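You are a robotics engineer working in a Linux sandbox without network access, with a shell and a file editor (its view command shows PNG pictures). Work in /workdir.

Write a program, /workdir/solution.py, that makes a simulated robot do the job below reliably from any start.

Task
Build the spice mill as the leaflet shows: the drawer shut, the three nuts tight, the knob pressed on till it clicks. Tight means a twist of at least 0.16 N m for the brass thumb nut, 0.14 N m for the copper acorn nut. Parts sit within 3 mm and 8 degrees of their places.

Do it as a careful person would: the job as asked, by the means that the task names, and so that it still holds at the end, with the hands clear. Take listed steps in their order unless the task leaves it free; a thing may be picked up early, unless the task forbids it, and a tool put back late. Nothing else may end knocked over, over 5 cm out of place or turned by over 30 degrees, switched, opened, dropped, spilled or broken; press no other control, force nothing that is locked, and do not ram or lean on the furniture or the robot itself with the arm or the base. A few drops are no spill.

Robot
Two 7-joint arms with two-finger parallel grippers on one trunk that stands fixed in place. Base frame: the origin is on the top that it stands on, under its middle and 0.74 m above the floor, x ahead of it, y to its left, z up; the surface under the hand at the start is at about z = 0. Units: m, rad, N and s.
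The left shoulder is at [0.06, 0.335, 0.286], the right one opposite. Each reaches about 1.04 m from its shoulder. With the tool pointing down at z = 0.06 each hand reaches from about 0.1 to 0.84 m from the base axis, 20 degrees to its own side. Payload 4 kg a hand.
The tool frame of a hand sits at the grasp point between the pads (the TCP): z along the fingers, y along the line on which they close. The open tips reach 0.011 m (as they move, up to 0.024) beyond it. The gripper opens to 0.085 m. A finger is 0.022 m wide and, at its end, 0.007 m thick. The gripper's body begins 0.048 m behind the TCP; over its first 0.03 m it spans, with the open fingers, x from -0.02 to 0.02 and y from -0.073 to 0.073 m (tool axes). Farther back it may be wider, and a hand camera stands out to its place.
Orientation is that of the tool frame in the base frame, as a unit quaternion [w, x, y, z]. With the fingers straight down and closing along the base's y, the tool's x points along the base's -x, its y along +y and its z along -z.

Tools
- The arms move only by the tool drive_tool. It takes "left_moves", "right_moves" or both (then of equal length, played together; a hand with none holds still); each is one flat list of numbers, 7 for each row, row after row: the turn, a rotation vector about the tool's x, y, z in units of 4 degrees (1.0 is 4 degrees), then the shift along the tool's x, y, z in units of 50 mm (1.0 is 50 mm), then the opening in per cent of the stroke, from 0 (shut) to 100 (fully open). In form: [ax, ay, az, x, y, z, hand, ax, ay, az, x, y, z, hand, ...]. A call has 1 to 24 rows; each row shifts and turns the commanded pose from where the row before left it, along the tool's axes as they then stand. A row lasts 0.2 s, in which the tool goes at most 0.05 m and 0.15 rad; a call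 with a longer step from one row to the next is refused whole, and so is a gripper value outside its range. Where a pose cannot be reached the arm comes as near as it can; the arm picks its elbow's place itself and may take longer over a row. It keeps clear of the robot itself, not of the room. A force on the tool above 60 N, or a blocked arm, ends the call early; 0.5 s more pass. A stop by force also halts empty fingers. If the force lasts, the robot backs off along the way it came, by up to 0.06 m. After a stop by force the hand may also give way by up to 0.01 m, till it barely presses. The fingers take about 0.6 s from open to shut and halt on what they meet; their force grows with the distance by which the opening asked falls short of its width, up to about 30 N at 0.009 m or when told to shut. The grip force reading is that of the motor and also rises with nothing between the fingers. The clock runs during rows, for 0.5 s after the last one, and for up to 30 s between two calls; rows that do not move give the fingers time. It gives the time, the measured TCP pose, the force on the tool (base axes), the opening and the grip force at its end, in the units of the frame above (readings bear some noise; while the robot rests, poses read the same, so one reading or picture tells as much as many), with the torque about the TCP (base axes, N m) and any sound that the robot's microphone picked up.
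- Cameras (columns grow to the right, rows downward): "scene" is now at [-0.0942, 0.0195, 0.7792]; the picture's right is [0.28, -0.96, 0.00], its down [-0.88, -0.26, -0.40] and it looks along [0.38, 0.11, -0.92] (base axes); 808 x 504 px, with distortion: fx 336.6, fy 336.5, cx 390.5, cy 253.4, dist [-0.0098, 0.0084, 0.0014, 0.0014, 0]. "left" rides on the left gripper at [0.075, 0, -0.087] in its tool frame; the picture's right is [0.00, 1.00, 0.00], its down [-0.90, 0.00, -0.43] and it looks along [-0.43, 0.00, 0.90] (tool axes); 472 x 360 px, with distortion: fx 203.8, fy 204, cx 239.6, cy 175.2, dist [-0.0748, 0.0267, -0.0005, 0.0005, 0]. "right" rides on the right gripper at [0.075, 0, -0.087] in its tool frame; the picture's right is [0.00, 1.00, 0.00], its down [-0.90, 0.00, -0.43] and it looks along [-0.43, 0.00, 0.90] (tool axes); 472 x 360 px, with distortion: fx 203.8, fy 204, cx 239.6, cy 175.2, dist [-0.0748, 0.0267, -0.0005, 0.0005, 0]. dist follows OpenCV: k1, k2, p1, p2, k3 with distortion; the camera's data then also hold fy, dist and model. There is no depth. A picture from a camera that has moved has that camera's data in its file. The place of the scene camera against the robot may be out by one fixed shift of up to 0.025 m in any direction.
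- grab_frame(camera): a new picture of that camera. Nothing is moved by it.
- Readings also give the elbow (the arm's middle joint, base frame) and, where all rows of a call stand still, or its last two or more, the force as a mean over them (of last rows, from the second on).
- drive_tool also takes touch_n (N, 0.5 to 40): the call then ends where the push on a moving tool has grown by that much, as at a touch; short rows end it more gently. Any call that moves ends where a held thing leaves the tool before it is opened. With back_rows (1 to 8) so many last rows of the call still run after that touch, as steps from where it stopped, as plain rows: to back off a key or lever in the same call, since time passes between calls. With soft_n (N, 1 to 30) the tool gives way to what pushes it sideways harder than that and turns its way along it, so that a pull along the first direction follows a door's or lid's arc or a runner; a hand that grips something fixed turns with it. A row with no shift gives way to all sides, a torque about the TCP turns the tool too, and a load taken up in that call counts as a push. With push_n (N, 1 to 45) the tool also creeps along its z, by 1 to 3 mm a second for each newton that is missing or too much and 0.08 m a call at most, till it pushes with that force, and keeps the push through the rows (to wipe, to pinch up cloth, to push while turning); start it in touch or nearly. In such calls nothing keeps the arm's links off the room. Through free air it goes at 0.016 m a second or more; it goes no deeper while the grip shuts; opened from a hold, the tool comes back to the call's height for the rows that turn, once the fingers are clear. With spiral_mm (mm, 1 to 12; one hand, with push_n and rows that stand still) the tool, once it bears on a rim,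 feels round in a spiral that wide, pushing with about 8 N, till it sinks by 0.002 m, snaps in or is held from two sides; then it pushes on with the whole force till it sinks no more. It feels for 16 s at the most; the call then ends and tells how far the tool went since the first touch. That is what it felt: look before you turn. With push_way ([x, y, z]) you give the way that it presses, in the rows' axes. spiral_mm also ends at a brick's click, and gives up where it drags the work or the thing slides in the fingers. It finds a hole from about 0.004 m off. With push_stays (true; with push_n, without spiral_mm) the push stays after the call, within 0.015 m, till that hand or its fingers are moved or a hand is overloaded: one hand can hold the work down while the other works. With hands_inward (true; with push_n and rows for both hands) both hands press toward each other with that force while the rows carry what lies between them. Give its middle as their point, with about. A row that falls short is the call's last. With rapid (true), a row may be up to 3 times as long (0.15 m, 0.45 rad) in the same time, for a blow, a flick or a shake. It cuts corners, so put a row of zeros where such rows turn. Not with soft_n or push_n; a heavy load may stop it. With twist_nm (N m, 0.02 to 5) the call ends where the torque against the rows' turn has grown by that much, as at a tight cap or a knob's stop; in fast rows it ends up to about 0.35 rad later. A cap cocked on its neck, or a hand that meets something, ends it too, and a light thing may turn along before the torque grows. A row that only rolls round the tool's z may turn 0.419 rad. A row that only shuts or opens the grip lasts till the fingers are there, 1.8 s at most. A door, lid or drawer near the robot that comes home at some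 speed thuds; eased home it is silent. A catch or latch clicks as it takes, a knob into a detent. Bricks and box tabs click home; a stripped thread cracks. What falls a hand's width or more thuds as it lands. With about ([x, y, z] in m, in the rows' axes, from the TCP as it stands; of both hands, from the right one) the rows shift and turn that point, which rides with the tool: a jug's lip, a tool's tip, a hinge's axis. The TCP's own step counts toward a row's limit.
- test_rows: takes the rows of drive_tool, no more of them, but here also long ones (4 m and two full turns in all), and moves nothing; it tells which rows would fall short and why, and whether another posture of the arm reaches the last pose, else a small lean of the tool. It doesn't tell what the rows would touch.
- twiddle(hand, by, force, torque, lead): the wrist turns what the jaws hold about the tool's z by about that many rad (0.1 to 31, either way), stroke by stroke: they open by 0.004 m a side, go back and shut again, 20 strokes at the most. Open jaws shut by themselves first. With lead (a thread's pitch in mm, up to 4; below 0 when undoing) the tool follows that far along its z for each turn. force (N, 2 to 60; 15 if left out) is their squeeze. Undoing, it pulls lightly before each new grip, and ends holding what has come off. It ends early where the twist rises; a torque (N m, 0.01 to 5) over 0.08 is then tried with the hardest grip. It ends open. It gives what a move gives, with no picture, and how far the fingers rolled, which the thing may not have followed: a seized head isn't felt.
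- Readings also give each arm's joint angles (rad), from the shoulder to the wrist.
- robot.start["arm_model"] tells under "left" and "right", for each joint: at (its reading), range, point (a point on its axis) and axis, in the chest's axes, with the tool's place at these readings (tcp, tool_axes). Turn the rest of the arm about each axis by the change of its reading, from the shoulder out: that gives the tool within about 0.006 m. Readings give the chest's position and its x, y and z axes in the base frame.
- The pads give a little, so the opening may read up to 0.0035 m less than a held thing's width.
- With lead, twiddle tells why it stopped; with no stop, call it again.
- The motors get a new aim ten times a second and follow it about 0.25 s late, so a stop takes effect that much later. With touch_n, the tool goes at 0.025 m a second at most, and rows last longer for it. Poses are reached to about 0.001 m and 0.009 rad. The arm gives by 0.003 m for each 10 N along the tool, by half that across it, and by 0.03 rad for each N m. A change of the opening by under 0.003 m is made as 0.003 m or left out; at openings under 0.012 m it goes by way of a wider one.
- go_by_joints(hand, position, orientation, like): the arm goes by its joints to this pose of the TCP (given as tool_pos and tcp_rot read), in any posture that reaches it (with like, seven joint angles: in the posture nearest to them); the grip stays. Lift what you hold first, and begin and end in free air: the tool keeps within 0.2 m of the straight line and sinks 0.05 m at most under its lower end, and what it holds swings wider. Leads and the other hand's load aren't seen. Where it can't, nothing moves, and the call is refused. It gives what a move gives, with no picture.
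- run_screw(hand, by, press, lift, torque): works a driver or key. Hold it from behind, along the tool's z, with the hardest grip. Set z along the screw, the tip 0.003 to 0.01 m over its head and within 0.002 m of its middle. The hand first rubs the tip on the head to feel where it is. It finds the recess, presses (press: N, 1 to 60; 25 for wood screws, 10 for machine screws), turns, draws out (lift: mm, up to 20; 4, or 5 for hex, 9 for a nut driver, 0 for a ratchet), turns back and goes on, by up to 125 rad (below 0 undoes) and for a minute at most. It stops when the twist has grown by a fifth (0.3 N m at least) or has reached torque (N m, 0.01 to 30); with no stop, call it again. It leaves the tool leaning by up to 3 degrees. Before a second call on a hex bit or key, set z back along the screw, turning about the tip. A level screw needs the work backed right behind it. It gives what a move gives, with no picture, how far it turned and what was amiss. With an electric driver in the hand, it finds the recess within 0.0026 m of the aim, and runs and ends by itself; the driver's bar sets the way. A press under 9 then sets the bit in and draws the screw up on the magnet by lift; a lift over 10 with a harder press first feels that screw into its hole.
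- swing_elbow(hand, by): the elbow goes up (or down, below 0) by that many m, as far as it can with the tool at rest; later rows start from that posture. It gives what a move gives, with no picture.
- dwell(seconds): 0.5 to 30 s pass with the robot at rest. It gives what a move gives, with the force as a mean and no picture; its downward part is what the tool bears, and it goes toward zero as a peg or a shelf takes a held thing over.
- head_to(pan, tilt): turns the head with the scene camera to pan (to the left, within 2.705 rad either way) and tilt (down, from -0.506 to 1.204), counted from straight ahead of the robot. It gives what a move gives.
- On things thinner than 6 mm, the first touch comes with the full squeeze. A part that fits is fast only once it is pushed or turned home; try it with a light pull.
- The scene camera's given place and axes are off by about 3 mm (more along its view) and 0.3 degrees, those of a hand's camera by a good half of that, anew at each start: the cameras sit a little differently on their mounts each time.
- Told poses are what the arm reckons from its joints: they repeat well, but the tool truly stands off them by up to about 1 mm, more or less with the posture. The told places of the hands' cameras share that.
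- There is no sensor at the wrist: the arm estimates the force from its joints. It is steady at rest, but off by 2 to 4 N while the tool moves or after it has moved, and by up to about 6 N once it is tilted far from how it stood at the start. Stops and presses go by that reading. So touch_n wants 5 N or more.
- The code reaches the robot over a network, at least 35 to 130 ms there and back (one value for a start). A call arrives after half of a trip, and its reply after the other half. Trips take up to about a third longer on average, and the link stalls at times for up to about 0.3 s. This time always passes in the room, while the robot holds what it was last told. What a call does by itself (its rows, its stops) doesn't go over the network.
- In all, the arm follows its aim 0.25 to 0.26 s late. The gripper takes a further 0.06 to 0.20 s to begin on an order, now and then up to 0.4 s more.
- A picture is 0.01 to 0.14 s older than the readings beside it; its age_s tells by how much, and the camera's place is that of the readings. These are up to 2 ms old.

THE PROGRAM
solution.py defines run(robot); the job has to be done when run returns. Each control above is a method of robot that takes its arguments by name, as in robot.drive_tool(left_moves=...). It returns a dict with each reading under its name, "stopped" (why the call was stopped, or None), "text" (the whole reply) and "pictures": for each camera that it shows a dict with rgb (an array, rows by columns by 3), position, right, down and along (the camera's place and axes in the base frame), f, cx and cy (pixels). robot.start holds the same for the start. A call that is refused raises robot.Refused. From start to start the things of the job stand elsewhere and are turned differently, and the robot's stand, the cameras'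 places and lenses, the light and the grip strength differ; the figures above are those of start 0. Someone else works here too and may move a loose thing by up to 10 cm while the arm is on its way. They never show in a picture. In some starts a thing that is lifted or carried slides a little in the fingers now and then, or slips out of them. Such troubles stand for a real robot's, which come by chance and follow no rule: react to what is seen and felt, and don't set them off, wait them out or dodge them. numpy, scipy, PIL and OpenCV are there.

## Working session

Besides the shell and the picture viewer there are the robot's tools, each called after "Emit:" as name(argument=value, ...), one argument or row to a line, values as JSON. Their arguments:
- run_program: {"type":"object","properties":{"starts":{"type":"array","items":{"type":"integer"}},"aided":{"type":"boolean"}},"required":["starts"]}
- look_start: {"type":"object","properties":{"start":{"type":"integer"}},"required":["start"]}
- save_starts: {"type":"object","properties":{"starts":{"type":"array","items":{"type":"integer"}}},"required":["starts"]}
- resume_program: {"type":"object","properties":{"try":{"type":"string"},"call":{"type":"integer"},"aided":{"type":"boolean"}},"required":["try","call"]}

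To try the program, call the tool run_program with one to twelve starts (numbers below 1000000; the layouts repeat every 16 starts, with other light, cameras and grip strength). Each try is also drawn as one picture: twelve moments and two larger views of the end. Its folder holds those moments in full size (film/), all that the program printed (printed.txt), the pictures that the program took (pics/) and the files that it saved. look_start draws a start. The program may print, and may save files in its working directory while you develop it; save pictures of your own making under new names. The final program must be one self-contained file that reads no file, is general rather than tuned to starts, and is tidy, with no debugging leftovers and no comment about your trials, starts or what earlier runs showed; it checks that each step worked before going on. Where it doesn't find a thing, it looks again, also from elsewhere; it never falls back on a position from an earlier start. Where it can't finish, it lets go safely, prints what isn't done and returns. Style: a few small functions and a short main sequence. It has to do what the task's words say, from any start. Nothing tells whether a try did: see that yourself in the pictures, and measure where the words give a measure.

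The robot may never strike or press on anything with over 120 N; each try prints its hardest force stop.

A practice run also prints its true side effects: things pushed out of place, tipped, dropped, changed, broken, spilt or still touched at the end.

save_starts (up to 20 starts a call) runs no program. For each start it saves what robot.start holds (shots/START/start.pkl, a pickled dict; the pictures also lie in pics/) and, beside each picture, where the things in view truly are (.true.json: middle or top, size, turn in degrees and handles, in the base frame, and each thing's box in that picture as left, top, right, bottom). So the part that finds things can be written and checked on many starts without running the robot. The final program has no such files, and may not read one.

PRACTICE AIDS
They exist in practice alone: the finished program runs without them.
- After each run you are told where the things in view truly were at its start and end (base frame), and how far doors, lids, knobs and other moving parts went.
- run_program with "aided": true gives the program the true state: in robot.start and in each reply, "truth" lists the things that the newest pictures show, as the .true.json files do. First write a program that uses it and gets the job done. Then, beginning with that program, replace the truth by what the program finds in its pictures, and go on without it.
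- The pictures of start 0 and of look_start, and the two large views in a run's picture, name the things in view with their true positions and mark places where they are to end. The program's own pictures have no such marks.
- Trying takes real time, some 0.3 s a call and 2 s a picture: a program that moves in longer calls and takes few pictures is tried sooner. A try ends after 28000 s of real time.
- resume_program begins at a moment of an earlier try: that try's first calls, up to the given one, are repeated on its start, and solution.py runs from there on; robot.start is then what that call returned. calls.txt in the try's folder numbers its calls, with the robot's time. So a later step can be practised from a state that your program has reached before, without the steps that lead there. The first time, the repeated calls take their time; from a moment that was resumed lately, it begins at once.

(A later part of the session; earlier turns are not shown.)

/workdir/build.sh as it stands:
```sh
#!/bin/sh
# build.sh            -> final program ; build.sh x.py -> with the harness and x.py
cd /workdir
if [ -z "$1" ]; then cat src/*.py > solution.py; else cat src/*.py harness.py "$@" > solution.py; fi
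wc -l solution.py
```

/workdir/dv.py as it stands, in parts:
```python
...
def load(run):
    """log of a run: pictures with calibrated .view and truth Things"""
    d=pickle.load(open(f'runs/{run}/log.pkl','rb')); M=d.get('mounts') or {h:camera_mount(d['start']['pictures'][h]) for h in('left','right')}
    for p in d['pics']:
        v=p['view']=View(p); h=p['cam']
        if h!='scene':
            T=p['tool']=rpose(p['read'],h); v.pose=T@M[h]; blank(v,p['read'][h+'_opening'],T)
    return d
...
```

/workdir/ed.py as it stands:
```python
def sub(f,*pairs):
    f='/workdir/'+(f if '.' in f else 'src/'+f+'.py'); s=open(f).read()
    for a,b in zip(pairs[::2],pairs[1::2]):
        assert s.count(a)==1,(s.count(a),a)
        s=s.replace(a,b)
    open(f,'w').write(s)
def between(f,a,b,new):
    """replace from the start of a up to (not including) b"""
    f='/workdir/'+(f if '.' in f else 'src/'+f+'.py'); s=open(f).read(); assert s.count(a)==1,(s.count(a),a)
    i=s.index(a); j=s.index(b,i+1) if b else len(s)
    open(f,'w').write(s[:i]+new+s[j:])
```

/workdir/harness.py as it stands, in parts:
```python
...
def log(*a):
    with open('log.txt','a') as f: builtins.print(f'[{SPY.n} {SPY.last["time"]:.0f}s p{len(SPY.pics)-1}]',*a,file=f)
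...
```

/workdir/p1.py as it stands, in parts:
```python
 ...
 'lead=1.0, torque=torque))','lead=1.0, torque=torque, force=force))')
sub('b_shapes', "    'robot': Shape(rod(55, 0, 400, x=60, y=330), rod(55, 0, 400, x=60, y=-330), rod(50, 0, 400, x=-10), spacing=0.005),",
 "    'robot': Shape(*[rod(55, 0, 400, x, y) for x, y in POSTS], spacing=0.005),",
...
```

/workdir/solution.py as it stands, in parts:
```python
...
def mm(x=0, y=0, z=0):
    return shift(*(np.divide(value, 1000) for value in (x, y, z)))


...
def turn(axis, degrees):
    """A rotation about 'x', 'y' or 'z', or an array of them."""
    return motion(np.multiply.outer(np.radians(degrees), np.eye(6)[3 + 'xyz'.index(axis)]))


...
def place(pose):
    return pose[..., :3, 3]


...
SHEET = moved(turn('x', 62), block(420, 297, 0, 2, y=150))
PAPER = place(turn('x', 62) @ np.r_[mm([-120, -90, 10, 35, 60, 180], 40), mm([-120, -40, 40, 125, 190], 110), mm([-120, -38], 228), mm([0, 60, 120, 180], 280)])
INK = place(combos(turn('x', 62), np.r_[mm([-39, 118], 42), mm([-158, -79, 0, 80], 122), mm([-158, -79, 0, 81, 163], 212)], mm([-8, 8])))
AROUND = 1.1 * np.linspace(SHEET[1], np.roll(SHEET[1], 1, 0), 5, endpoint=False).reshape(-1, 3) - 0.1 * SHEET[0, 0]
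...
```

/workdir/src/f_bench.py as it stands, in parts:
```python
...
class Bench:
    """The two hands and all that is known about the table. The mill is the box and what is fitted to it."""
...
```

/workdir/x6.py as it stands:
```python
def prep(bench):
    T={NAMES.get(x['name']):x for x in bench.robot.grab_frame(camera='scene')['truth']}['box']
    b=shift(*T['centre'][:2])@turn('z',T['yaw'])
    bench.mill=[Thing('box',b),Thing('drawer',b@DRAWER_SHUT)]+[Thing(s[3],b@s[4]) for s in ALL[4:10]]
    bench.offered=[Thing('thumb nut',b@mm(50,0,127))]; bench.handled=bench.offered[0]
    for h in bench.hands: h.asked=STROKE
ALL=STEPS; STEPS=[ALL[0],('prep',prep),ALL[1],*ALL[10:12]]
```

```bash
cd /workdir && cat harness.py rs.py; ls; ls runs 2>/dev/null | tail -5
```

```text
import pickle, time, builtins, traceback, sys
np.set_printoptions(precision=4, suppress=True, linewidth=170)
NAMES={'wooden mill box':'box','small wooden drawer':'drawer','steel burr spindle':'spindle','iron burr ring':'ring','brass hopper':'hopper','brass bridge bar':'bridge','copper pillar':'pillar','steel crank':'crank','brass thumb nut':'thumb nut','copper acorn nut':'acorn nut','black crank knob':'knob','wooden parts board':'board','leaflet':'leaflet'}
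SPY=None
def log(*a):
    with open('log.txt','a') as f: builtins.print(f'[{SPY.n} {SPY.last["time"]:.0f}s p{len(SPY.pics)-1}]',*a,file=f)
def print(*a):
    log('PRINT',*a); builtins.print(f'[{SPY.n}]',*[str(x)[:150] for x in a])
class Spy:
    def __init__(s,robot):
        s.r=robot; s.start=robot.start; s.Refused=robot.Refused; s.last=robot.start; s.pics=[]; s.n=0; s.drift=0; s.bench=None; s.marks={}
    def __getattr__(s,name):
        def f(**k):
            s.n+=1
            r=getattr(s.r,name)(**k)
            if name=='grab_frame':
                p=dict(r['pictures'][k['camera']]); p.update(cam=k['camera'],n=s.n,truth=r.get('truth'),read={a:b for a,b in s.last.items() if a not in('pictures','text','truth','arm_model')},
                    why=[x.name for x in traceback.extract_stack()][-6:-2],things=[(t.kind,t.pose.copy(),t in s.bench.mill) for t in s.bench.things],
                    loads={h.side:(h.load.kind,h.grip.copy()) for h in s.bench.hands if h.load})
                s.pics.append(p)
            elif name!='test_rows':
                s.last=r; h=k.get('hand') or ('left' if 'left_moves' in k else 'right')
                if r['stopped'] or name=='twiddle' or 'push_n' in k: log('  ',name,h,{a:b for a,b in k.items() if a in('push_n','spiral_mm','touch_n')},r[h+'_tool_pos'],r[h+'_ft_force'],r[h+'_opening'],str(r['stopped'])[:100],r.get('fingers rolled',''),r.get('strokes',''),r[h+'_joint angles'][6] if name=='twiddle' else '',r.get(f'the {h} tool went since the first touch',''))
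                if name=='twiddle' and 'truth' in r:
                    s.n+=1; T=s.r.grab_frame(camera=h)['truth']; N=[x for x in T if 'nut' in x['name']]
                    if N: x=min(N,key=lambda x:norm(np.subtract(x['centre'],r[h+'_tool_pos']))); log('   true nut',x['yaw'],x['centre'][2],[(y['name'][-5:],y['yaw']) for y in T if y['name'][-3:] in('box','ank')],r[h+'_torque'][2])
                for l in r['text'].split('\n'):
                    if 'heard' in l: log('  ',l)
                q=r[h+'_joint angles']
                if s.bench and len(s.bench.fixed)>1:
                    room=0.21-moved(inv(s.bench.area),np.array(r[h+'_elbow']))[0,1]
                    if room<0.105: log('   WALL',name,h,round(room,3),q,r[h+'_tool_pos'])
                if name=='swing_elbow' or abs(q[6])>3.03 or abs(q[5])>2.03: log('   joints',name,h,q)
                if abs(q[2])>max(0.8,s.drift+0.2) and s.n>6: s.drift=abs(q[2]); log('   drift',h,q)
            return r
        return f
def versus(t):
    T=[x for x in (SPY.pics[-1]['truth'] or []) if NAMES.get(x['name'])==t.kind] if SPY.pics else []
    if not T: return ''
    x=min(T,key=lambda x:norm(t.middle-x['centre']))
    return f"err {(1000*(t.middle-x['centre'])).round(1)}"+('' if t.shape.round else f" yaw {(heading(t.pose)-x['yaw']+90)%360-90:.1f}")+(f" tilt {tilt(t.pose):.1f}/{x['tilt']}" if x['tilt'] or tilt(t.pose)>1 else '')
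_align=align
def align(things,views,*a,**k):
    c,r=_align(things,views,*a,**k); who=[x.name for x in traceback.extract_stack()[-4:-1] if x.name!='fit'][-1]
    if who not in('rate','rate_leaning','<genexpr>','camera_mount','see_load','find_leaflet','<listcomp>','<lambda>','fit_mill','see_crank','see_drawer','find_on_mill'):
        t=Thing(things[0].kind,c@things[0].pose)
        log('  ',who,t.kind,f'{r:.2f} moved',(1000*(t.middle-things[0].middle)).round(1),f'{np.degrees(norm(rotvec(c))):.1f}',versus(t))
    return c,r
def wrap(cls,name,show):
    f=getattr(cls,name)
    def g(self,*a,**k):
        r=f(self,*a,**k); log(' ',name,*show(self,r,*a)); return r
    setattr(cls,name,g)
wrap(Bench,'pick',lambda b,h,t,c,tools:(t.kind,h.side,f'cost {c.min():.1f} tilt {180-tilt(h.pose):.0f} w {h.opening} F {h.reading[h.side+"_grasp_force"]}',place(h.pose)))
wrap(Bench,'lower',lambda b,r,h,g:(f'left {1000*r:.1f} tilt {180-tilt(h.pose):.0f}',))
wrap(Bench,'put_down',lambda b,r,h,s:(place(s),))
wrap(Bench,'survey',lambda b,r:(len(b.loose)+len(b.mill),))
wrap(Bench,'inspect',lambda b,r,t:(t.kind,f'tilt {tilt(t.pose):.0f} r {r:.2f}',versus(t)))
_fm=Bench.fit_mill; RT=[]
def fm(*a): r=_fm(*a); RT.append(r[0]); return r
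Bench.fit_mill=fm
def rt(): s=f'{max(RT,default=0):.2f}'+(f' WIDE {RT[0]:.2f}' if len(RT)>1 else ''); RT.clear(); return s
wrap(Bench,'see_mill',lambda b,r,v:(rt(),*map(versus,b.mill[:1])))
wrap(Bench,'find_on_mill',lambda b,r,s:(r.kind,(1000*(r.middle-s.middle)).round(1),versus(r)))
wrap(Bench,'see_load',lambda b,r,h:(h.load.kind,'=',versus(h.load)))
wrap(Bench,'hunt',lambda b,r,k,v:(k,[versus(t) for t in r]))
wrap(Bench,'find_bearings',lambda b,r:(versus(b.the('leaflet')),))
class G: see_crank=see_crank; see_drawer=see_drawer
wrap(G,'see_crank',lambda b,r,v:(round(r,1),versus(b.the('crank')))); see_crank=G.see_crank
wrap(G,'see_drawer',lambda b,r,v:(round(1000*r,1),versus(b.the('drawer')))); see_drawer=G.see_drawer
_init=Bench.__init__
def init(self,robot): _init(self,robot); SPY.bench=self
Bench.__init__=init
_attempt=attempt
STEPS[1]=(STEPS[1][0],Bench.survey)
def attempt(bench,name,*a):
    log('STEP',name); SPY.marks[name]=(SPY.n,[(t.kind,t.pose.tolist(),g) for g in('fixed','loose','mill','reserved') for t in getattr(bench,g)],[(h.parked,h.home,h.asked) for h in bench.hands])
    return _attempt(bench,name,*a)
_run=run
def run(robot):
    global SPY
    SPY=Spy(robot)
    try: _run(SPY)
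    except Exception: log(traceback.format_exc()); print('CRASH',traceback.format_exc()[-140:])
    finally:
        log('END cpu',time.process_time())
        pickle.dump(dict(start=SPY.start,pics=SPY.pics,marks=SPY.marks,mounts={h.side:h.mount for h in SPY.bench.hands}),open('log.pkl','wb'))
"""rs.py RUNDIR 'first step' nsteps [attempts] : solution.py that resumes at that step"""
import sys,pickle,os
d=pickle.load(open(f'runs/{sys.argv[1]}/log.pkl','rb')); n,things,hands=d['marks'][sys.argv[2]]
open('x1.py','w').write(f'''
MOUNTS={ {h:m.tolist() for h,m in d['mounts'].items()} }
def camera_mount(p): return np.array(MOUNTS[p])
_init2=Bench.__init__
def init2(self,robot):
    robot.start=dict(robot.start,pictures={{'left':'left','right':'right'}}); SPY.n={n}
    _init2(self,robot); self.fixed=[]
    for k,p,g in {things}: getattr(self,g).append(Thing(k,np.array(p)))
    for h,s in zip(self.hands,{[tuple(map(float,h)) for h in hands]}): h.parked,h.home,h.asked=bool(s[0]),s[1],s[2]
Bench.__init__=init2
i=[s[0] for s in STEPS].index({sys.argv[2]!r}); STEPS=STEPS[i:i+{sys.argv[3]}]
''')
os.system('./build.sh x1.py')
if len(sys.argv)>4:
    s=open('solution.py').read().replace('for again in range(9)',f'for again in range({sys.argv[4]})'); open('solution.py','w').write(s)
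print('call',n)
bad.txt
build.sh
crops.pkl
crops.py
devlib.py
dr.sh
dv.py
e1.py
e10.py
e11.py
e2.py
e3.py
e4.py
e5.py
e6.py
e7.py
e8.py
e9.py
ed.py
final_051.py
harness.py
ins.py
insp.pkl
kin.pkl
lastpics.py
leaf.pkl
lg.sh
m1.py
m2.py
m3.py
m4.py
mk.out
mk.sh
mock.py
nil.py
o1.txt
o2.txt
p1.py
p2.py
p3.py
p4.py
pics
r1.txt
r2.txt
rd.py
rd.sh
refine.py
refine.txt
ringpics.pkl
rs.py
runs
shots
side.py
solution.py
sp.py
src
src_c10
src_c11a
src_c3
src_c5
src_c6
src_c7
src_c8
src_c9
st.py
start0
surv
t1.py
t10.py
t11.py
t12.py
t13.py
t2.py
t20.py
t21.py
t22.py
t23.py
t24.py
t25.py
t26.py
t27.py
t28.py
t29.py
t3.py
t30.py
t31.py
t32.py
t33.py
t34.py
t35.py
t36.py
t37.py
t38.py
t39.py
t4.py
t40.py
t41.py
t42.py
t43.py
t44.py
t45.py
t46.py
t47.py
t48.py
t49.py
t5.py
t50.py
t51.py
t52.py
t53.py
t6.py
t60.py
t61.py
t62.py
t7.py
t8.py
t9.py
tab.py
tt.py
v
v1.png
va.py
var1.py
vw.py
why.sh
x1.py
x2.py
x3.py
x4.py
x5.py
x6.py
052_start113
053_start111
054_start111
055_start113
056_start111
```

```bash
cd /workdir && python - <<'EOF'
import pickle
d=pickle.load(open('runs/052_start113/log.pkl','rb'))
open('x7.py','w').write(f'''
MOUNTS={ {h:m.tolist() for h,m in d['mounts'].items()} }
def camera_mount(p): return np.array(MOUNTS[p])
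_init2=Bench.__init__
def init2(self,robot):
    robot.start=dict(robot.start,pictures={{'left':'left','right':'right'}})
    _init2(self,robot)
Bench.__init__=init2
'''+open('x6.py').read())
EOF
./build.sh x7.py; sed -n 580,595p runs/051_start113/calls.txt | cut -c1-150
```

```text
1797 solution.py
580 1078.1 s drive_tool
581 1079.5 s drive_tool
582 1080.3 s drive_tool
583 1085.5 s drive_tool
584 1086.2 s drive_tool
585 1088.3 s go_by_joints
586 1090.5 s go_by_joints
587 1091.3 s drive_tool
588 1095.8 s drive_tool
589 1096.6 s drive_tool
590 1096.7 s grab_frame
591 1097.5 s drive_tool
592 1102.1 s drive_tool
593 1103.6 s drive_tool
594 1103.7 s grab_frame
595 1104.5 s drive_tool
```

Emit:
resume_program(
  try="051_start113",
  call=589,
  aided=true,
)

```text
start 113: the program ran to its end; ended at 1754 s after 298 calls; force stops 0; side effects: none; picture: runs/057_start113/film.png
truly, at the start (base frame, m): wooden mill box middle [0.439, -0.025, 0.064], turned 11.0 degrees; small wooden drawer middle [0.188, -0.008, 0.02], turned -169.0 degrees; steel burr spindle middle [0.251, -0.255, 0.018], turned -72.0 degrees; iron burr ring middle [0.204, 0.158, 0.011], turned -70.0 degrees; brass hopper middle [0.493, 0.146, 0.019], turned 122.0 degrees; brass bridge bar middle [0.405, -0.278, 0.022], turned -87.0 degrees; copper pillar middle [0.296, 0.017, 0.02], turned 94.0 degrees; copper pillar middle [0.336, -0.064, 0.02], turned -116.0 degrees; steel crank middle [0.523, -0.188, 0.012], turned 109.0 degrees; brass thumb nut middle [0.322, 0.118, 0.008], turned 54.0 degrees; brass thumb nut middle [0.234, -0.232, 0.008], turned 16.0 degrees; black crank knob middle [0.327, -0.158, 0.016], turned 106.0 degrees; leaflet middle [0.664, -0.086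, 0.133], turned -88.0 degrees; wooden parts board middle [0.454, -0.289, 0.011], turned -87.0 degrees
truly, at the end (base frame, m): wooden mill box middle [0.462, -0.042, 0.064], turned -149.0 degrees; small wooden drawer middle [0.453, -0.027, 0.028], turned -149.0 degrees; steel burr spindle middle [0.462, -0.042, 0.102], turned -74.0 degrees; iron burr ring middle [0.462, -0.043, 0.071], turned -102.0 degrees; brass hopper middle [0.462, -0.043, 0.094], turned 90.0 degrees; brass bridge bar middle [0.462, -0.043, 0.117], turned -149.0 degrees; copper pillar middle [0.506, -0.017, 0.092], turned 64.0 degrees; copper pillar middle [0.419, -0.069, 0.092], turned -133.0 degrees; steel crank middle [0.523, -0.188, 0.012], turned 109.0 degrees; brass thumb nut middle [0.419, -0.068, 0.128], turned 75.0 degrees; brass thumb nut middle [0.234, -0.232, 0.008], turned 16.0 degrees; black crank knob middle [0.327, -0.158, 0.016], turned 106.0 degrees
```

```bash
cd /workdir && grep -v 'true nut\|twiddle\|WALL' runs/057_start113/log.txt | cut -c1-170 | head -50; grep twiddle runs/057_start113/log.txt | tail -3 | cut -c1-250;  ./build.sh; python -m pyflakes solution.py 2>&1 | head; awk 'length>150' solution.py | wc -l
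```

```text
[0 1097s p-1] STEP table found
[5 1109s p0] STEP prep
[6 1109s p1] STEP parts found
[41 1159s p9]    survey leaflet 0.49 moved [-1.9  6.6  0. ] 0.3 
[112 1290s p24]    survey leaflet 0.45 moved [ 0.1 -0.4  0. ] 0.0 
[133 1361s p27]   inspect crank tilt 0 r 0.28 err [ 0.4 -0.5  0.3] yaw 0.6
[147 1385s p30]   inspect knob tilt 0 r 0.62 err [-0.2 -0.2 -0.8]
[153 1405s p30]    joints swing_elbow right [-1.058, 0.066, 0.721, 2.417, -0.267, 0.836, -0.639]
[157 1408s p31]    joints swing_elbow right [-1.058, 0.066, 0.723, 2.417, -0.267, 0.834, -0.644]
[164 1420s p33]   inspect acorn nut tilt 0 r 0.48 err [-0.5 -0.3  0.1]
[173 1446s p33]    joints swing_elbow left [1.211, 0.759, -0.295, 1.499, 0.496, 0.834, 1.927]
[184 1462s p36]   inspect thumb nut tilt 0 r 0.53 err [-0.9 -0.5 -0.2]
[197 1486s p39]   find_on_mill thumb nut [-0.1 -0.2 -0.1] err [-0.1 -0.8  0.4]
[197 1486s p39]   hunt thumb nut ['err [-0.1 -0.8  0.4]']
[197 1486s p39]   survey 14
[197 1486s p39] STEP first thumb nut on
[197 1486s p39] STEP first thumb nut tight
[201 1492s p40]   see_mill 0.37 err [ 0.2 -1.5 -0.7] yaw -0.2
[209 1514s p40]    drive_tool right {'touch_n': 6} [0.4509, -0.1212, 0.0946] [0.9, -1.9, 1.8] 0.0 stopped in row 5 (right hand): the force on the tool changed by as much 
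[210 1515s p40]    drive_tool right {'push_n': 14} [0.4509, -0.1214, 0.0944] [0.5, -4.5, 13.6] 0.0 None    
[213 1527s p40]    drift left [1.384, 0.871, 1.061, 1.44, -0.768, 1.278, -1.035]
[214 1529s p40]    joints swing_elbow left [1.07, 0.695, 0.405, 1.424, -0.286, 1.08, -1.388]
[223 1557s p40]    joints swing_elbow left [1.059, 0.693, 0.401, 1.422, -0.293, 1.084, -1.365]
[227 1571s p40]    joints swing_elbow left [1.063, 0.695, 0.405, 1.421, -0.298, 1.086, -1.278]
[231 1586s p40]    joints swing_elbow left [0.953, 0.681, 0.211, 1.414, -0.157, 1.063, -1.398]
[236 1601s p40]    joints swing_elbow left [0.873, 0.677, 0.063, 1.412, -0.042, 1.054, -1.426]
[242 1617s p40]    joints swing_elbow left [1.101, 0.707, 0.473, 1.417, -0.339, 1.103, -1.152]
[266 1681s p40]    joints swing_elbow left [0.911, 0.672, 0.134, 1.421, -0.096, 1.051, -1.876]
[270 1714s p40]    joints swing_elbow left [0.908, 0.67, 0.127, 1.426, -0.093, 1.04, -1.529]
[272 1716s p40]    drive_tool left {} [0.4195, -0.0686, 0.1494] [-1.7, 1.5, -0.3] 0.0218 stopped in row 3 (left hand): the torque grew by the amount asked; the commanded 
[276 1721s p40]    drive_tool left {} [0.42, -0.0684, 0.1489] [-1.3, 0.5, 0.0] 0.0222 stopped in row 7 (left hand): the torque grew by the amount asked; the commanded pos
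[298 1754s p40] END cpu 51.079445725
[252 1654s p40]    twiddle left {} [0.4192, -0.0693, 0.1488] [-1.9, -0.1, 0.1] 0.0343 None 3.107 2 1.267 
[255 1666s p40]    twiddle left {} [0.4201, -0.0682, 0.1484] [-2.3, 0.2, -1.6] 0.0343 None 2.985 2 1.227 
[267 1709s p40]    twiddle left {} [0.4193, -0.0686, 0.1494] [-1.6, 0.3, 0.2] 0.0347 the twist at the wrist rose to the torque asked for 3.456 4 -0.042 
1693 solution.py
python3.13: No module named pyflakes
1
```

```bash
cd /workdir && awk 'length>150' solution.py; python - <<'EOF'
from ed import *
sub('b_shapes',"PAPER = place(turn('x', 62) @ np.r_[mm([-120, -90, 10, 35, 60, 180], 40), mm([-120, -40, 40, 125, 190], 110), mm([-120, -38], 228), mm([0, 60, 120, 180], 280)])",
"""PAPER = place(turn('x', 62) @ np.r_[mm([-120, -90, 10, 35, 60, 180], 40), mm([-120, -40, 40, 125, 190], 110),
                                    mm([-120, -38], 228), mm([0, 60, 120, 180], 280)])""")
EOF
./build.sh; cp solution.py final_058.py; python -c "import solution"
```

```text
PAPER = place(turn('x', 62) @ np.r_[mm([-120, -90, 10, 35, 60, 180], 40), mm([-120, -40, 40, 125, 190], 110), mm([-120, -38], 228), mm([0, 60, 120, 180], 280)])
1694 solution.py
```

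Emit:
run_program(
  starts=[120,121,122,123,124,125,126,127,128,129,130,131],
)

```text
start 120: the program ran to its end; ended at 2046 s after 946 calls; force stops 0; side effects: none; picture: runs/058_start120/film.png
truly, at the start (base frame, m): wooden mill box middle [0.193, 0.281, 0.064], turned -172.0 degrees; small wooden drawer middle [0.253, 0.461, 0.02], turned 135.0 degrees; steel burr spindle middle [0.218, 0.141, 0.01], turned 34.0 degrees; iron burr ring middle [0.404, 0.481, 0.011], turned -63.0 degrees; brass hopper middle [0.212, 0.668, 0.019], turned -60.0 degrees; brass bridge bar middle [0.337, 0.041, 0.022], turned -84.0 degrees; copper pillar middle [0.359, 0.566, 0.02], turned -166.0 degrees; copper pillar middle [0.422, 0.235, 0.02], turned -144.0 degrees; steel crank middle [0.247, 0.165, 0.012], turned 142.0 degrees; brass thumb nut middle [0.34, 0.268, 0.008], turned 174.0 degrees; brass thumb nut middle [0.388, 0.306, 0.008], turned 133.0 degrees; copper acorn nut middle [0.187, 0.012, 0.012], turned -75.0 degrees; black crank knob middle [0.084, 0.181, 0.016], turned -41.0 degrees; wooden parts board middle [0.386, 0.034, 0.011], turned -84.0 degrees; leaflet middle [0.589, 0.33, 0.133], turned -82.0 degrees
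truly, at the end (base frame, m): wooden mill box middle [0.464, -0.117, 0.064], turned 14.0 degrees; small wooden drawer middle [0.468, -0.134, 0.028], turned 14.0 degrees; steel burr spindle middle [0.464, -0.117, 0.102], turned 97.0 degrees; iron burr ring middle [0.464, -0.117, 0.071], turned -119.0 degrees; brass hopper middle [0.463, -0.117, 0.094], turned 154.0 degrees; brass bridge bar middle [0.463, -0.116, 0.117], turned -166.0 degrees; copper pillar middle [0.415, -0.129, 0.092], turned 169.0 degrees; copper pillar middle [0.512, -0.105, 0.092], turned -166.0 degrees; steel crank middle [0.499, -0.108, 0.154], turned 13.0 degrees; brass thumb nut middle [0.512, -0.105, 0.128], turned -172.0 degrees; brass thumb nut middle [0.415, -0.129, 0.128], turned 156.0 degrees; copper acorn nut middle [0.464, -0.116, 0.164], turned -28.0 degrees; black crank knob middle [0.534, -0.1, 0.167], turned 46.0 degrees
drawer in and shut: the drawer is no longer where it was

start 121: the program ran to its end; ended at 3643 s after 1953 calls; force stops 0; side effects: none; picture: runs/058_start121/film.png
truly, at the start (base frame, m): wooden mill box middle [0.391, -0.123, 0.064], turned 33.0 degrees; small wooden drawer middle [0.163, -0.07, 0.02], turned 30.0 degrees; steel burr spindle middle [0.538, -0.366, 0.014], turned -23.0 degrees; iron burr ring middle [0.17, 0.079, 0.011], turned 129.0 degrees; brass hopper middle [0.401, 0.188, 0.019], turned -80.0 degrees; brass bridge bar middle [0.416, -0.288, 0.022], turned -75.0 degrees; copper pillar middle [0.216, 0.296, 0.02], turned 161.0 degrees; copper pillar middle [0.523, -0.148, 0.02], turned 104.0 degrees; steel crank middle [0.446, -0.497, 0.012], turned 34.0 degrees; brass thumb nut middle [0.398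, 0.031, 0.008], turned 68.0 degrees; brass thumb nut middle [0.253, -0.039, 0.008], turned 74.0 degrees; copper acorn nut middle [0.304, -0.249, 0.012], turned -165.0 degrees; black crank knob middle [0.635, -0.357, 0.016], turned 89.0 degrees; wooden parts board middle [0.466, -0.288, 0.011], turned -75.0 degrees; leaflet middle [0.663, -0.013, 0.133], turned -76.0 degrees
truly, at the end (base frame, m): wooden mill box middle [0.405, -0.123, 0.064], turned -91.0 degrees; small wooden drawer middle [0.387, -0.122, 0.028], turned -91.0 degrees; steel burr spindle middle [0.406, -0.122, 0.102], turned -102.0 degrees; iron burr ring middle [0.406, -0.123, 0.071], turned 130.0 degrees; brass hopper middle [0.405, -0.123, 0.094], turned 117.0 degrees; brass bridge bar middle [0.407, -0.122, 0.117], turned 89.0 degrees; copper pillar middle [0.408, -0.073, 0.092], turned 163.0 degrees; copper pillar middle [0.404, -0.173, 0.092], turned -60.0 degrees; steel crank middle [0.414, -0.085, 0.151], turned 78.0 degrees; brass thumb nut middle [0.405, -0.173, 0.128], turned 118.0 degrees; brass thumb nut middle [0.407, -0.073, 0.128], turned 154.0 degrees; copper acorn nut middle [0.539, 0.048, 0.009], turned 151.0 degrees; black crank knob middle [0.635, -0.357, 0.016], turned 89.0 degrees
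bridge on: the bridge did not go on
acorn nut on: the acorn nut slipped out of the fingers
acorn nut on: the acorn nut slipped out of the fingers
acorn nut on: the acorn nut slipped out of the fingers
acorn nut on: the acorn nut slipped out of the fingers
acorn nut on: the acorn nut cannot be gripped where it lies
acorn nut on: the acorn nut cannot be gripped where it lies
acorn nut on: the acorn nut cannot be gripped where it lies
acorn nut on: the acorn nut cannot be gripped where it lies
acorn nut on: the acorn nut cannot be gripped where it lies
Not done: acorn nut on, acorn nut tight, knob on, knob clicked home, crank along the box, drawer still shut

start 122: the program ran to its end; ended at 1858 s after 923 calls; force stops 0; side effects: none; picture: runs/058_start122/film.png
truly, at the start (base frame, m): wooden mill box middle [0.328, -0.093, 0.064], turned -175.0 degrees; small wooden drawer middle [0.146, -0.105, 0.02], turned -94.0 degrees; steel burr spindle middle [0.505, -0.503, 0.01], turned -141.0 degrees; iron burr ring middle [0.369, 0.202, 0.011], turned -170.0 degrees; brass hopper middle [0.383, 0.062, 0.019], turned -126.0 degrees; brass bridge bar middle [0.386, -0.338, 0.022], turned -82.0 degrees; copper pillar middle [0.464, -0.055, 0.02], turned -176.0 degrees; copper pillar middle [0.202, 0.095, 0.02], turned -53.0 degrees; steel crank middle [0.487, -0.119, 0.012], turned 160.0 degrees; brass thumb nut middle [0.287, -0.208, 0.008], turned -37.0 degrees; copper acorn nut middle [0.474, -0.203, 0.012], turned 60.0 degrees; black crank knob middle [0.222, -0.295, 0.016], turned 36.0 degrees; leaflet middle [0.65, -0.042, 0.133], turned -88.0 degrees; wooden parts board middle [0.436, -0.343, 0.011], turned -81.0 degrees
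truly, at the end (base frame, m): wooden mill box middle [0.328, -0.096, 0.064], turned -175.0 degrees; small wooden drawer middle [0.326, -0.078, 0.028], turned -175.0 degrees; steel burr spindle middle [0.328, -0.096, 0.102], turned -179.0 degrees; iron burr ring middle [0.328, -0.096, 0.071], turned 56.0 degrees; brass hopper middle [0.328, -0.096, 0.094], turned 92.0 degrees; brass bridge bar middle [0.329, -0.096, 0.117], turned -174.0 degrees; copper pillar middle [0.378, -0.091, 0.092], turned 155.0 degrees; copper pillar middle [0.279, -0.101, 0.092], turned -128.0 degrees; steel crank middle [0.292, -0.1, 0.154], turned -174.0 degrees; brass thumb nut middle [0.278, -0.101, 0.128], turned 37.0 degrees; brass thumb nut middle [0.378, -0.091, 0.128], turned -116.0 degrees; copper acorn nut middle [0.328, -0.096, 0.164], turned -165.0 degrees; black crank knob middle [0.256, -0.104, 0.167], turned 22.0 degrees
second thumb nut on: the thumb nut is no longer where it was

start 123: the program ran to its end; ended at 2164 s after 1192 calls; force stops 0; side effects: none; picture: runs/058_start123/film.png
truly, at the start (base frame, m): wooden mill box middle [0.487, -0.007, 0.064], turned 171.0 degrees; small wooden drawer middle [0.269, -0.108, 0.02], turned 162.0 degrees; steel burr spindle middle [0.653, -0.07, 0.01], turned 94.0 degrees; iron burr ring middle [0.157, 0.086, 0.011], turned -26.0 degrees; brass hopper middle [0.39, 0.222, 0.019], turned 1.0 degrees; brass bridge bar middle [0.63, 0.188, 0.022], turned -11.0 degrees; copper pillar middle [0.411, 0.139, 0.02], turned 99.0 degrees; copper pillar middle [0.25, 0.16, 0.02], turned 76.0 degrees; steel crank middle [0.342, 0.117, 0.012], turned 152.0 degrees; brass thumb nut middle [0.911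, 0.041, 0.008], turned 92.0 degrees; brass thumb nut middle [0.759, -0.097, 0.008], turned 60.0 degrees; copper acorn nut middle [0.659, 0.09, 0.012], turned 104.0 degrees; black crank knob middle [0.678, -0.005, 0.016], turned -163.0 degrees; leaflet middle [0.38, 0.4, 0.133], turned 10.0 degrees; wooden parts board middle [0.651, 0.233, 0.011], turned -11.0 degrees
truly, at the end (base frame, m): wooden mill box middle [0.486, -0.009, 0.064], turned 171.0 degrees; small wooden drawer middle [0.489, 0.008, 0.028], turned 171.0 degrees; steel burr spindle middle [0.485, -0.01, 0.102], turned -17.0 degrees; iron burr ring middle [0.486, -0.01, 0.071], turned -106.0 degrees; brass hopper middle [0.485, -0.011, 0.094], turned -134.0 degrees; brass bridge bar middle [0.486, -0.01, 0.117], turned -9.0 degrees; copper pillar middle [0.436, -0.002, 0.092], turned 41.0 degrees; steel crank middle [0.449, -0.003, 0.154], turned 169.0 degrees; brass thumb nut middle [0.535, -0.018, 0.128], turned -150.0 degrees; brass thumb nut middle [0.436, -0.002, 0.128], turned 148.0 degrees; copper acorn nut middle [0.484, -0.01, 0.164], turned -80.0 degrees; black crank knob middle [0.414, 0.004, 0.167], turned -157.0 degrees
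second pillar on: the pillar slipped out of the fingers

start 124: the program ran to its end; ended at 2875 s after 1428 calls; force stops 0; side effects: none; picture: runs/058_start124/film.png
truly, at the start (base frame, m): wooden mill box middle [0.419, 0.24, 0.064], turned -1.0 degrees; small wooden drawer middle [0.186, 0.292, 0.02], turned -102.0 degrees; steel burr spindle middle [0.436, 0.129, 0.01], turned -24.0 degrees; iron burr ring middle [0.412, 0.43, 0.011], turned 156.0 degrees; brass hopper middle [0.551, 0.521, 0.019], turned 165.0 degrees; brass bridge bar middle [0.359, -0.071, 0.022], turned -60.0 degrees; copper pillar middle [0.362, 0.331, 0.02], turned -140.0 degrees; copper pillar middle [0.219, 0.509, 0.02], turned -62.0 degrees; steel crank middle [0.249, -0.004, 0.012], turned 116.0 degrees; brass thumb nut middle [0.379, -0.305, 0.008], turned 81.0 degrees; brass thumb nut middle [0.368, 0.107, 0.008], turned 51.0 degrees; copper acorn nut middle [0.213, -0.146, 0.012], turned 21.0 degrees; black crank knob middle [0.317, -0.227, 0.016], turned -63.0 degrees; wooden parts board middle [0.407, -0.057, 0.011], turned -60.0 degrees; leaflet middle [0.66, 0.093, 0.133], turned -91.0 degrees
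truly, at the end (base frame, m): wooden mill box middle [0.364, 0.118, 0.064], turned -136.0 degrees; small wooden drawer middle [0.351, 0.13, 0.028], turned -136.0 degrees; steel burr spindle middle [0.364, 0.117, 0.102], turned -141.0 degrees; iron burr ring middle [0.365, 0.118, 0.071], turned 179.0 degrees; brass hopper middle [0.365, 0.118, 0.094], turned -14.0 degrees; brass bridge bar middle [0.365, 0.117, 0.117], turned 44.0 degrees; copper pillar middle [0.329, 0.083, 0.092], turned -92.0 degrees; copper pillar middle [0.4, 0.152, 0.092], turned -75.0 degrees; steel crank middle [0.338, 0.091, 0.154], turned -136.0 degrees; brass thumb nut middle [0.4, 0.152, 0.128], turned 176.0 degrees; brass thumb nut middle [0.328, 0.083, 0.128], turned 99.0 degrees; copper acorn nut middle [0.364, 0.116, 0.164], turned -98.0 degrees; black crank knob middle [0.312, 0.066, 0.167], turned -46.0 degrees
spindle in: the spindle is not on the mill
spindle in: the spindle slipped out of the fingers
spindle in: the spindle cannot be gripped where it lies
acorn nut on: the acorn nut slipped out of the fingers

start 125: the program ran to its end; ended at 2128 s after 1032 calls; force stops 0; side effects: none; picture: runs/058_start125/film.png
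truly, at the start (base frame, m): wooden mill box middle [0.447, 0.107, 0.064], turned -90.0 degrees; small wooden drawer middle [0.289, 0.063, 0.02], turned -124.0 degrees; steel burr spindle middle [0.299, -0.251, 0.013], turned 138.0 degrees; iron burr ring middle [0.326, 0.212, 0.011], turned 83.0 degrees; brass hopper middle [0.446, 0.251, 0.019], turned 24.0 degrees; brass bridge bar middle [0.343, -0.166, 0.022], turned -86.0 degrees; copper pillar middle [0.321, -0.026, 0.02], turned -156.0 degrees; copper pillar middle [0.167, 0.102, 0.02], turned 84.0 degrees; steel crank middle [0.563, -0.242, 0.012], turned 13.0 degrees; brass thumb nut middle [0.499, -0.185, 0.008], turned -96.0 degrees; brass thumb nut middle [0.127, 0.036, 0.008], turned -5.0 degrees; copper acorn nut middle [0.181, -0.148, 0.012], turned -49.0 degrees; black crank knob middle [0.2, -0.207, 0.016], turned 120.0 degrees; wooden parts board middle [0.392, -0.176, 0.011], turned -87.0 degrees; leaflet middle [0.632, 0.013, 0.133], turned -87.0 degrees
truly, at the end (base frame, m): wooden mill box middle [0.431, 0.084, 0.064], turned -75.0 degrees; small wooden drawer middle [0.414, 0.08, 0.028], turned -75.0 degrees; steel burr spindle middle [0.432, 0.084, 0.102], turned 9.0 degrees; iron burr ring middle [0.432, 0.084, 0.071], turned 61.0 degrees; brass hopper middle [0.432, 0.083, 0.094], turned 2.0 degrees; brass bridge bar middle [0.431, 0.085, 0.117], turned -75.0 degrees; copper pillar middle [0.419, 0.133, 0.092], turned -58.0 degrees; copper pillar middle [0.444, 0.036, 0.092], turned 79.0 degrees; steel crank middle [0.441, 0.049, 0.154], turned -75.0 degrees; brass thumb nut middle [0.419, 0.132, 0.128], turned 95.0 degrees; brass thumb nut middle [0.445, 0.036, 0.128], turned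 20.0 degrees; copper acorn nut middle [0.432, 0.084, 0.164], turned -48.0 degrees; black crank knob middle [0.45, 0.014, 0.167], turned 147.0 degrees
acorn nut on: the acorn nut slipped out of the fingers

start 126: the program ran to its end; ended at 2663 s after 1274 calls; force stops 0; side effects: none; picture: runs/058_start126/film.png
truly, at the start (base frame, m): wooden mill box middle [0.298, -0.014, 0.064], turned -104.0 degrees; small wooden drawer middle [0.144, -0.06, 0.02], turned -116.0 degrees; steel burr spindle middle [0.374, -0.014, 0.049], turned -171.0 degrees; iron burr ring middle [0.358, 0.344, 0.011], turned 30.0 degrees; brass hopper middle [0.14, 0.125, 0.019], turned -82.0 degrees; brass bridge bar middle [0.178, -0.264, 0.022], turned -100.0 degrees; copper pillar middle [0.373, 0.144, 0.02], turned 150.0 degrees; copper pillar middle [0.32, -0.135, 0.02], turned 106.0 degrees; steel crank middle [0.239, -0.143, 0.012], turned -75.0 degrees; brass thumb nut middle [0.406, -0.352, 0.008], turned -137.0 degrees; brass thumb nut middle [0.281, 0.092, 0.008], turned -153.0 degrees; copper acorn nut middle [0.309, -0.408, 0.012], turned 167.0 degrees; black crank knob middle [0.503, -0.324, 0.016], turned -18.0 degrees; leaflet middle [0.605, -0.08, 0.133], turned -101.0 degrees; wooden parts board middle [0.223, -0.285, 0.011], turned -100.0 degrees
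truly, at the end (base frame, m): wooden mill box middle [0.403, -0.021, 0.064], turned -106.0 degrees; small wooden drawer middle [0.386, -0.016, 0.028], turned -106.0 degrees; steel burr spindle middle [0.403, -0.021, 0.102], turned -41.0 degrees; iron burr ring middle [0.491, -0.021, 0.011], turned 18.0 degrees; brass hopper middle [0.14, 0.125, 0.019], turned -82.0 degrees; brass bridge bar middle [0.178, -0.264, 0.022], turned -100.0 degrees; copper pillar middle [0.373, 0.144, 0.02], turned 150.0 degrees; copper pillar middle [0.32, -0.135, 0.02], turned 106.0 degrees; steel crank middle [0.239, -0.143, 0.012], turned -75.0 degrees; brass thumb nut middle [0.406, -0.352, 0.008], turned -137.0 degrees; brass thumb nut middle [0.281, 0.092, 0.008], turned -153.0 degrees; copper acorn nut middle [0.309, -0.408, 0.012], turned 167.0 degrees; black crank knob middle [0.503, -0.324, 0.016], turned -18.0 degrees
drawer in and shut: the drawer slipped out of the fingers
burr ring in: the ring slipped out of the fingers
burr ring in: no hand can get at the box
burr ring in: no hand can get at the box
burr ring in: no hand can get at the box
burr ring in: no hand can get at the box
burr ring in: no hand can get at the box
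burr ring in: no hand can get at the box
burr ring in: no hand can get at the box
burr ring in: no hand can get at the box
Not done: burr ring in, hopper on, first pillar on, second pillar on, bridge on, first thumb nut on, first thumb nut tight, second thumb nut on, second thumb nut tight, crank on, acorn nut on, acorn nut tight, knob on, knob clicked home, crank along the box, drawer still shut

start 127: the program ran to its end; ended at 2021 s after 1091 calls; force stops 0; side effects: none; picture: runs/058_start127/film.png
truly, at the start (base frame, m): wooden mill box middle [0.618, -0.014, 0.064], turned -174.0 degrees; small wooden drawer middle [0.725, 0.139, 0.02], turned -87.0 degrees; steel burr spindle middle [0.197, -0.087, 0.01], turned 47.0 degrees; iron burr ring middle [0.691, 0.271, 0.011], turned 65.0 degrees; brass hopper middle [0.836, 0.198, 0.019], turned -69.0 degrees; brass bridge bar middle [0.315, -0.003, 0.022], turned -168.0 degrees; copper pillar middle [0.719, -0.001, 0.02], turned 89.0 degrees; copper pillar middle [0.514, -0.103, 0.02], turned -135.0 degrees; steel crank middle [0.415, 0.098, 0.012], turned 99.0 degrees; brass thumb nut middle [0.466, -0.084, 0.008], turned -41.0 degrees; brass thumb nut middle [0.619, 0.111, 0.008], turned 106.0 degrees; copper acorn nut middle [0.474, 0.045, 0.012], turned -144.0 degrees; black crank knob middle [0.329, -0.227, 0.016], turned -102.0 degrees; leaflet middle [0.596, -0.28, 0.133], turned -173.0 degrees; wooden parts board middle [0.313, -0.052, 0.011], turned -168.0 degrees
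truly, at the end (base frame, m): wooden mill box middle [0.321, 0.12, 0.064], turned -165.0 degrees; small wooden drawer middle [0.316, 0.137, 0.028], turned -165.0 degrees; iron burr ring middle [0.321, 0.12, 0.071], turned -19.0 degrees; brass hopper middle [0.322, 0.12, 0.094], turned -63.0 degrees; brass bridge bar middle [0.321, 0.12, 0.117], turned -166.0 degrees; copper pillar middle [0.273, 0.107, 0.092], turned 105.0 degrees; steel crank middle [0.285, 0.111, 0.154], turned -167.0 degrees; brass thumb nut middle [0.369, 0.132, 0.128], turned 55.0 degrees; copper acorn nut middle [0.32, 0.119, 0.164], turned -43.0 degrees; black crank knob middle [0.25, 0.103, 0.167], turned 76.0 degrees

start 128: the program ran to its end; ended at 2035 s after 997 calls; force stops 0; side effects: none; picture: runs/058_start128/film.png
truly, at the start (base frame, m): wooden mill box middle [0.382, 0.169, 0.064], turned 175.0 degrees; small wooden drawer middle [0.221, 0.357, 0.02], turned 176.0 degrees; steel burr spindle middle [0.068, -0.123, 0.01], turned 100.0 degrees; iron burr ring middle [0.35, 0.447, 0.011], turned -83.0 degrees; brass hopper middle [0.245, 0.482, 0.019], turned 17.0 degrees; brass bridge bar middle [0.295, 0.012, 0.022], turned -101.0 degrees; copper pillar middle [0.183, 0.258, 0.02], turned -112.0 degrees; copper pillar middle [0.402, 0.309, 0.02], turned -139.0 degrees; steel crank middle [0.218, -0.18, 0.012], turned -147.0 degrees; brass thumb nut middle [0.072, 0.231, 0.008], turned 101.0 degrees; brass thumb nut middle [0.21, -0.035, 0.008], turned -53.0 degrees; copper acorn nut middle [0.265, 0.182, 0.012], turned 17.0 degrees; black crank knob middle [0.179, 0.202, 0.016], turned -153.0 degrees; wooden parts board middle [0.34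, -0.01, 0.011], turned -101.0 degrees; leaflet middle [0.607, 0.212, 0.133], turned -89.0 degrees
truly, at the end (base frame, m): wooden mill box middle [0.502, -0.077, 0.064], turned -30.0 degrees; small wooden drawer middle [0.493, -0.092, 0.028], turned -30.0 degrees; steel burr spindle middle [0.502, -0.076, 0.102], turned 53.0 degrees; iron burr ring middle [0.503, -0.076, 0.071], turned 52.0 degrees; brass hopper middle [0.503, -0.077, 0.094], turned 135.0 degrees; brass bridge bar middle [0.502, -0.076, 0.117], turned 149.0 degrees; copper pillar middle [0.46, -0.051, 0.092], turned -166.0 degrees; steel crank middle [0.534, -0.095, 0.154], turned -31.0 degrees; brass thumb nut middle [0.459, -0.051, 0.128], turned -134.0 degrees; brass thumb nut middle [0.545, -0.101, 0.128], turned -24.0 degrees; copper acorn nut middle [0.503, -0.076, 0.164], turned 7.0 degrees; black crank knob middle [0.565, -0.113, 0.167], turned -109.0 degrees
drawer in and shut: the drawer is no longer where it was

start 129: the program ran to its end; ended at 2576 s after 1290 calls; force stops 0; side effects: none; picture: runs/058_start129/film.png
truly, at the start (base frame, m): wooden mill box middle [0.439, -0.025, 0.064], turned 11.0 degrees; small wooden drawer middle [0.188, -0.008, 0.02], turned -169.0 degrees; steel burr spindle middle [0.251, -0.255, 0.018], turned -72.0 degrees; iron burr ring middle [0.204, 0.158, 0.011], turned -70.0 degrees; brass hopper middle [0.493, 0.146, 0.019], turned 122.0 degrees; brass bridge bar middle [0.405, -0.278, 0.022], turned -87.0 degrees; copper pillar middle [0.296, 0.017, 0.02], turned 94.0 degrees; copper pillar middle [0.336, -0.064, 0.02], turned -116.0 degrees; steel crank middle [0.523, -0.188, 0.012], turned 109.0 degrees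; brass thumb nut middle [0.322, 0.118, 0.008], turned 54.0 degrees; brass thumb nut middle [0.234, -0.232, 0.008], turned 16.0 degrees; black crank knob middle [0.327, -0.158, 0.016], turned 106.0 degrees; leaflet middle [0.664, -0.086, 0.133], turned -88.0 degrees; wooden parts board middle [0.454, -0.289, 0.011], turned -87.0 degrees
truly, at the end (base frame, m): wooden mill box middle [0.437, 0.047, 0.064], turned -16.0 degrees; small wooden drawer middle [0.432, 0.03, 0.028], turned -16.0 degrees; steel burr spindle middle [0.437, 0.047, 0.102], turned 157.0 degrees; iron burr ring middle [0.437, 0.047, 0.071], turned -150.0 degrees; brass hopper middle [0.437, 0.047, 0.094], turned 76.0 degrees; brass bridge bar middle [0.437, 0.048, 0.117], turned 164.0 degrees; copper pillar middle [0.485, 0.033, 0.092], turned 136.0 degrees; copper pillar middle [0.39, 0.062, 0.092], turned 61.0 degrees; steel crank middle [0.472, 0.037, 0.154], turned -17.0 degrees; brass thumb nut middle [0.485, 0.033, 0.128], turned 150.0 degrees; brass thumb nut middle [0.389, 0.061, 0.128], turned 106.0 degrees; copper acorn nut middle [0.438, 0.047, 0.164], turned -20.0 degrees; black crank knob middle [0.506, 0.026, 0.167], turned 134.0 degrees
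box stood ready: the hopper slipped out of the fingers
acorn nut on: the acorn nut slipped out of the fingers

start 130: the program ran to its end; ended at 1734 s after 834 calls; force stops 0; side effects: none; picture: runs/058_start130/film.png
truly, at the start (base frame, m): wooden mill box middle [0.446, 0.103, 0.064], turned -94.0 degrees; small wooden drawer middle [0.386, 0.381, 0.02], turned 112.0 degrees; steel burr spindle middle [0.169, 0.135, 0.01], turned 23.0 degrees; iron burr ring middle [0.199, 0.265, 0.011], turned -99.0 degrees; brass hopper middle [0.219, 0.441, 0.019], turned -170.0 degrees; brass bridge bar middle [0.319, -0.087, 0.022], turned -95.0 degrees; copper pillar middle [0.232, 0.194, 0.02], turned 163.0 degrees; copper pillar middle [0.192, 0.136, 0.02], turned 149.0 degrees; steel crank middle [0.351, -0.24, 0.012], turned 55.0 degrees; brass thumb nut middle [0.274, -0.005, 0.008], turned -79.0 degrees; brass thumb nut middle [0.146, -0.164, 0.008], turned -64.0 degrees; copper acorn nut middle [0.188, -0.057, 0.012], turned -136.0 degrees; black crank knob middle [0.231, -0.233, 0.016], turned -148.0 degrees; wooden parts board middle [0.366, -0.104, 0.011], turned -95.0 degrees; leaflet middle [0.627, 0.101, 0.133], turned -95.0 degrees
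truly, at the end (base frame, m): wooden mill box middle [0.421, 0.081, 0.064], turned -105.0 degrees; small wooden drawer middle [0.404, 0.086, 0.028], turned -105.0 degrees; steel burr spindle middle [0.421, 0.081, 0.102], turned 68.0 degrees; iron burr ring middle [0.422, 0.081, 0.071], turned -35.0 degrees; brass hopper middle [0.422, 0.08, 0.094], turned -155.0 degrees; brass bridge bar middle [0.422, 0.081, 0.117], turned -106.0 degrees; copper pillar middle [0.408, 0.033, 0.092], turned -10.0 degrees; copper pillar middle [0.435, 0.129, 0.092], turned -28.0 degrees; steel crank middle [0.412, 0.045, 0.154], turned -106.0 degrees; brass thumb nut middle [0.408, 0.033, 0.128], turned 36.0 degrees; brass thumb nut middle [0.435, 0.129, 0.128], turned 47.0 degrees; copper acorn nut middle [0.421, 0.08, 0.164], turned -64.0 degrees; black crank knob middle [0.402, 0.01, 0.167], turned 151.0 degrees

start 131: the program ran to its end; ended at 2131 s after 1086 calls; force stops 0; side effects: none; picture: runs/058_start131/film.png
truly, at the start (base frame, m): wooden mill box middle [0.433, 0.034, 0.064], turned -177.0 degrees; small wooden drawer middle [0.261, 0.149, 0.02], turned -154.0 degrees; steel burr spindle middle [0.198, -0.02, 0.01], turned 43.0 degrees; iron burr ring middle [0.226, 0.022, 0.011], turned 74.0 degrees; brass hopper middle [0.24, 0.328, 0.019], turned -145.0 degrees; brass bridge bar middle [0.4, -0.144, 0.022], turned -82.0 degrees; copper pillar middle [0.368, 0.323, 0.02], turned 118.0 degrees; copper pillar middle [0.452, 0.279, 0.02], turned -104.0 degrees; steel crank middle [0.414, 0.13, 0.012], turned -168.0 degrees; brass thumb nut middle [0.267, -0.33, 0.008], turned -175.0 degrees; brass thumb nut middle [0.216,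 -0.231, 0.008], turned -13.0 degrees; copper acorn nut middle [0.463, -0.366, 0.012], turned -33.0 degrees; black crank knob middle [0.117, -0.25, 0.016], turned 83.0 degrees; leaflet middle [0.623, 0.029, 0.133], turned -79.0 degrees; wooden parts board middle [0.449, -0.149, 0.011], turned -82.0 degrees
truly, at the end (base frame, m): wooden mill box middle [0.34, -0.019, 0.064], turned -135.0 degrees; small wooden drawer middle [0.327, -0.006, 0.028], turned -135.0 degrees; steel burr spindle middle [0.34, -0.019, 0.102], turned -141.0 degrees; iron burr ring middle [0.34, -0.019, 0.071], turned 125.0 degrees; brass hopper middle [0.34, -0.02, 0.094], turned -166.0 degrees; brass bridge bar middle [0.341, -0.019, 0.117], turned -135.0 degrees; copper pillar middle [0.305, -0.055, 0.092], turned -2.0 degrees; copper pillar middle [0.376, 0.017, 0.092], turned -106.0 degrees; steel crank middle [0.315, -0.045, 0.154], turned -135.0 degrees; brass thumb nut middle [0.376, 0.016, 0.128], turned -89.0 degrees; brass thumb nut middle [0.305, -0.054, 0.128], turned 71.0 degrees; copper acorn nut middle [0.34, -0.019, 0.164], turned 106.0 degrees; black crank knob middle [0.289, -0.07, 0.167], turned -23.0 degrees
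burr ring in: the ring cannot be set down as it is held
knob on: the knob is no longer where it was
```

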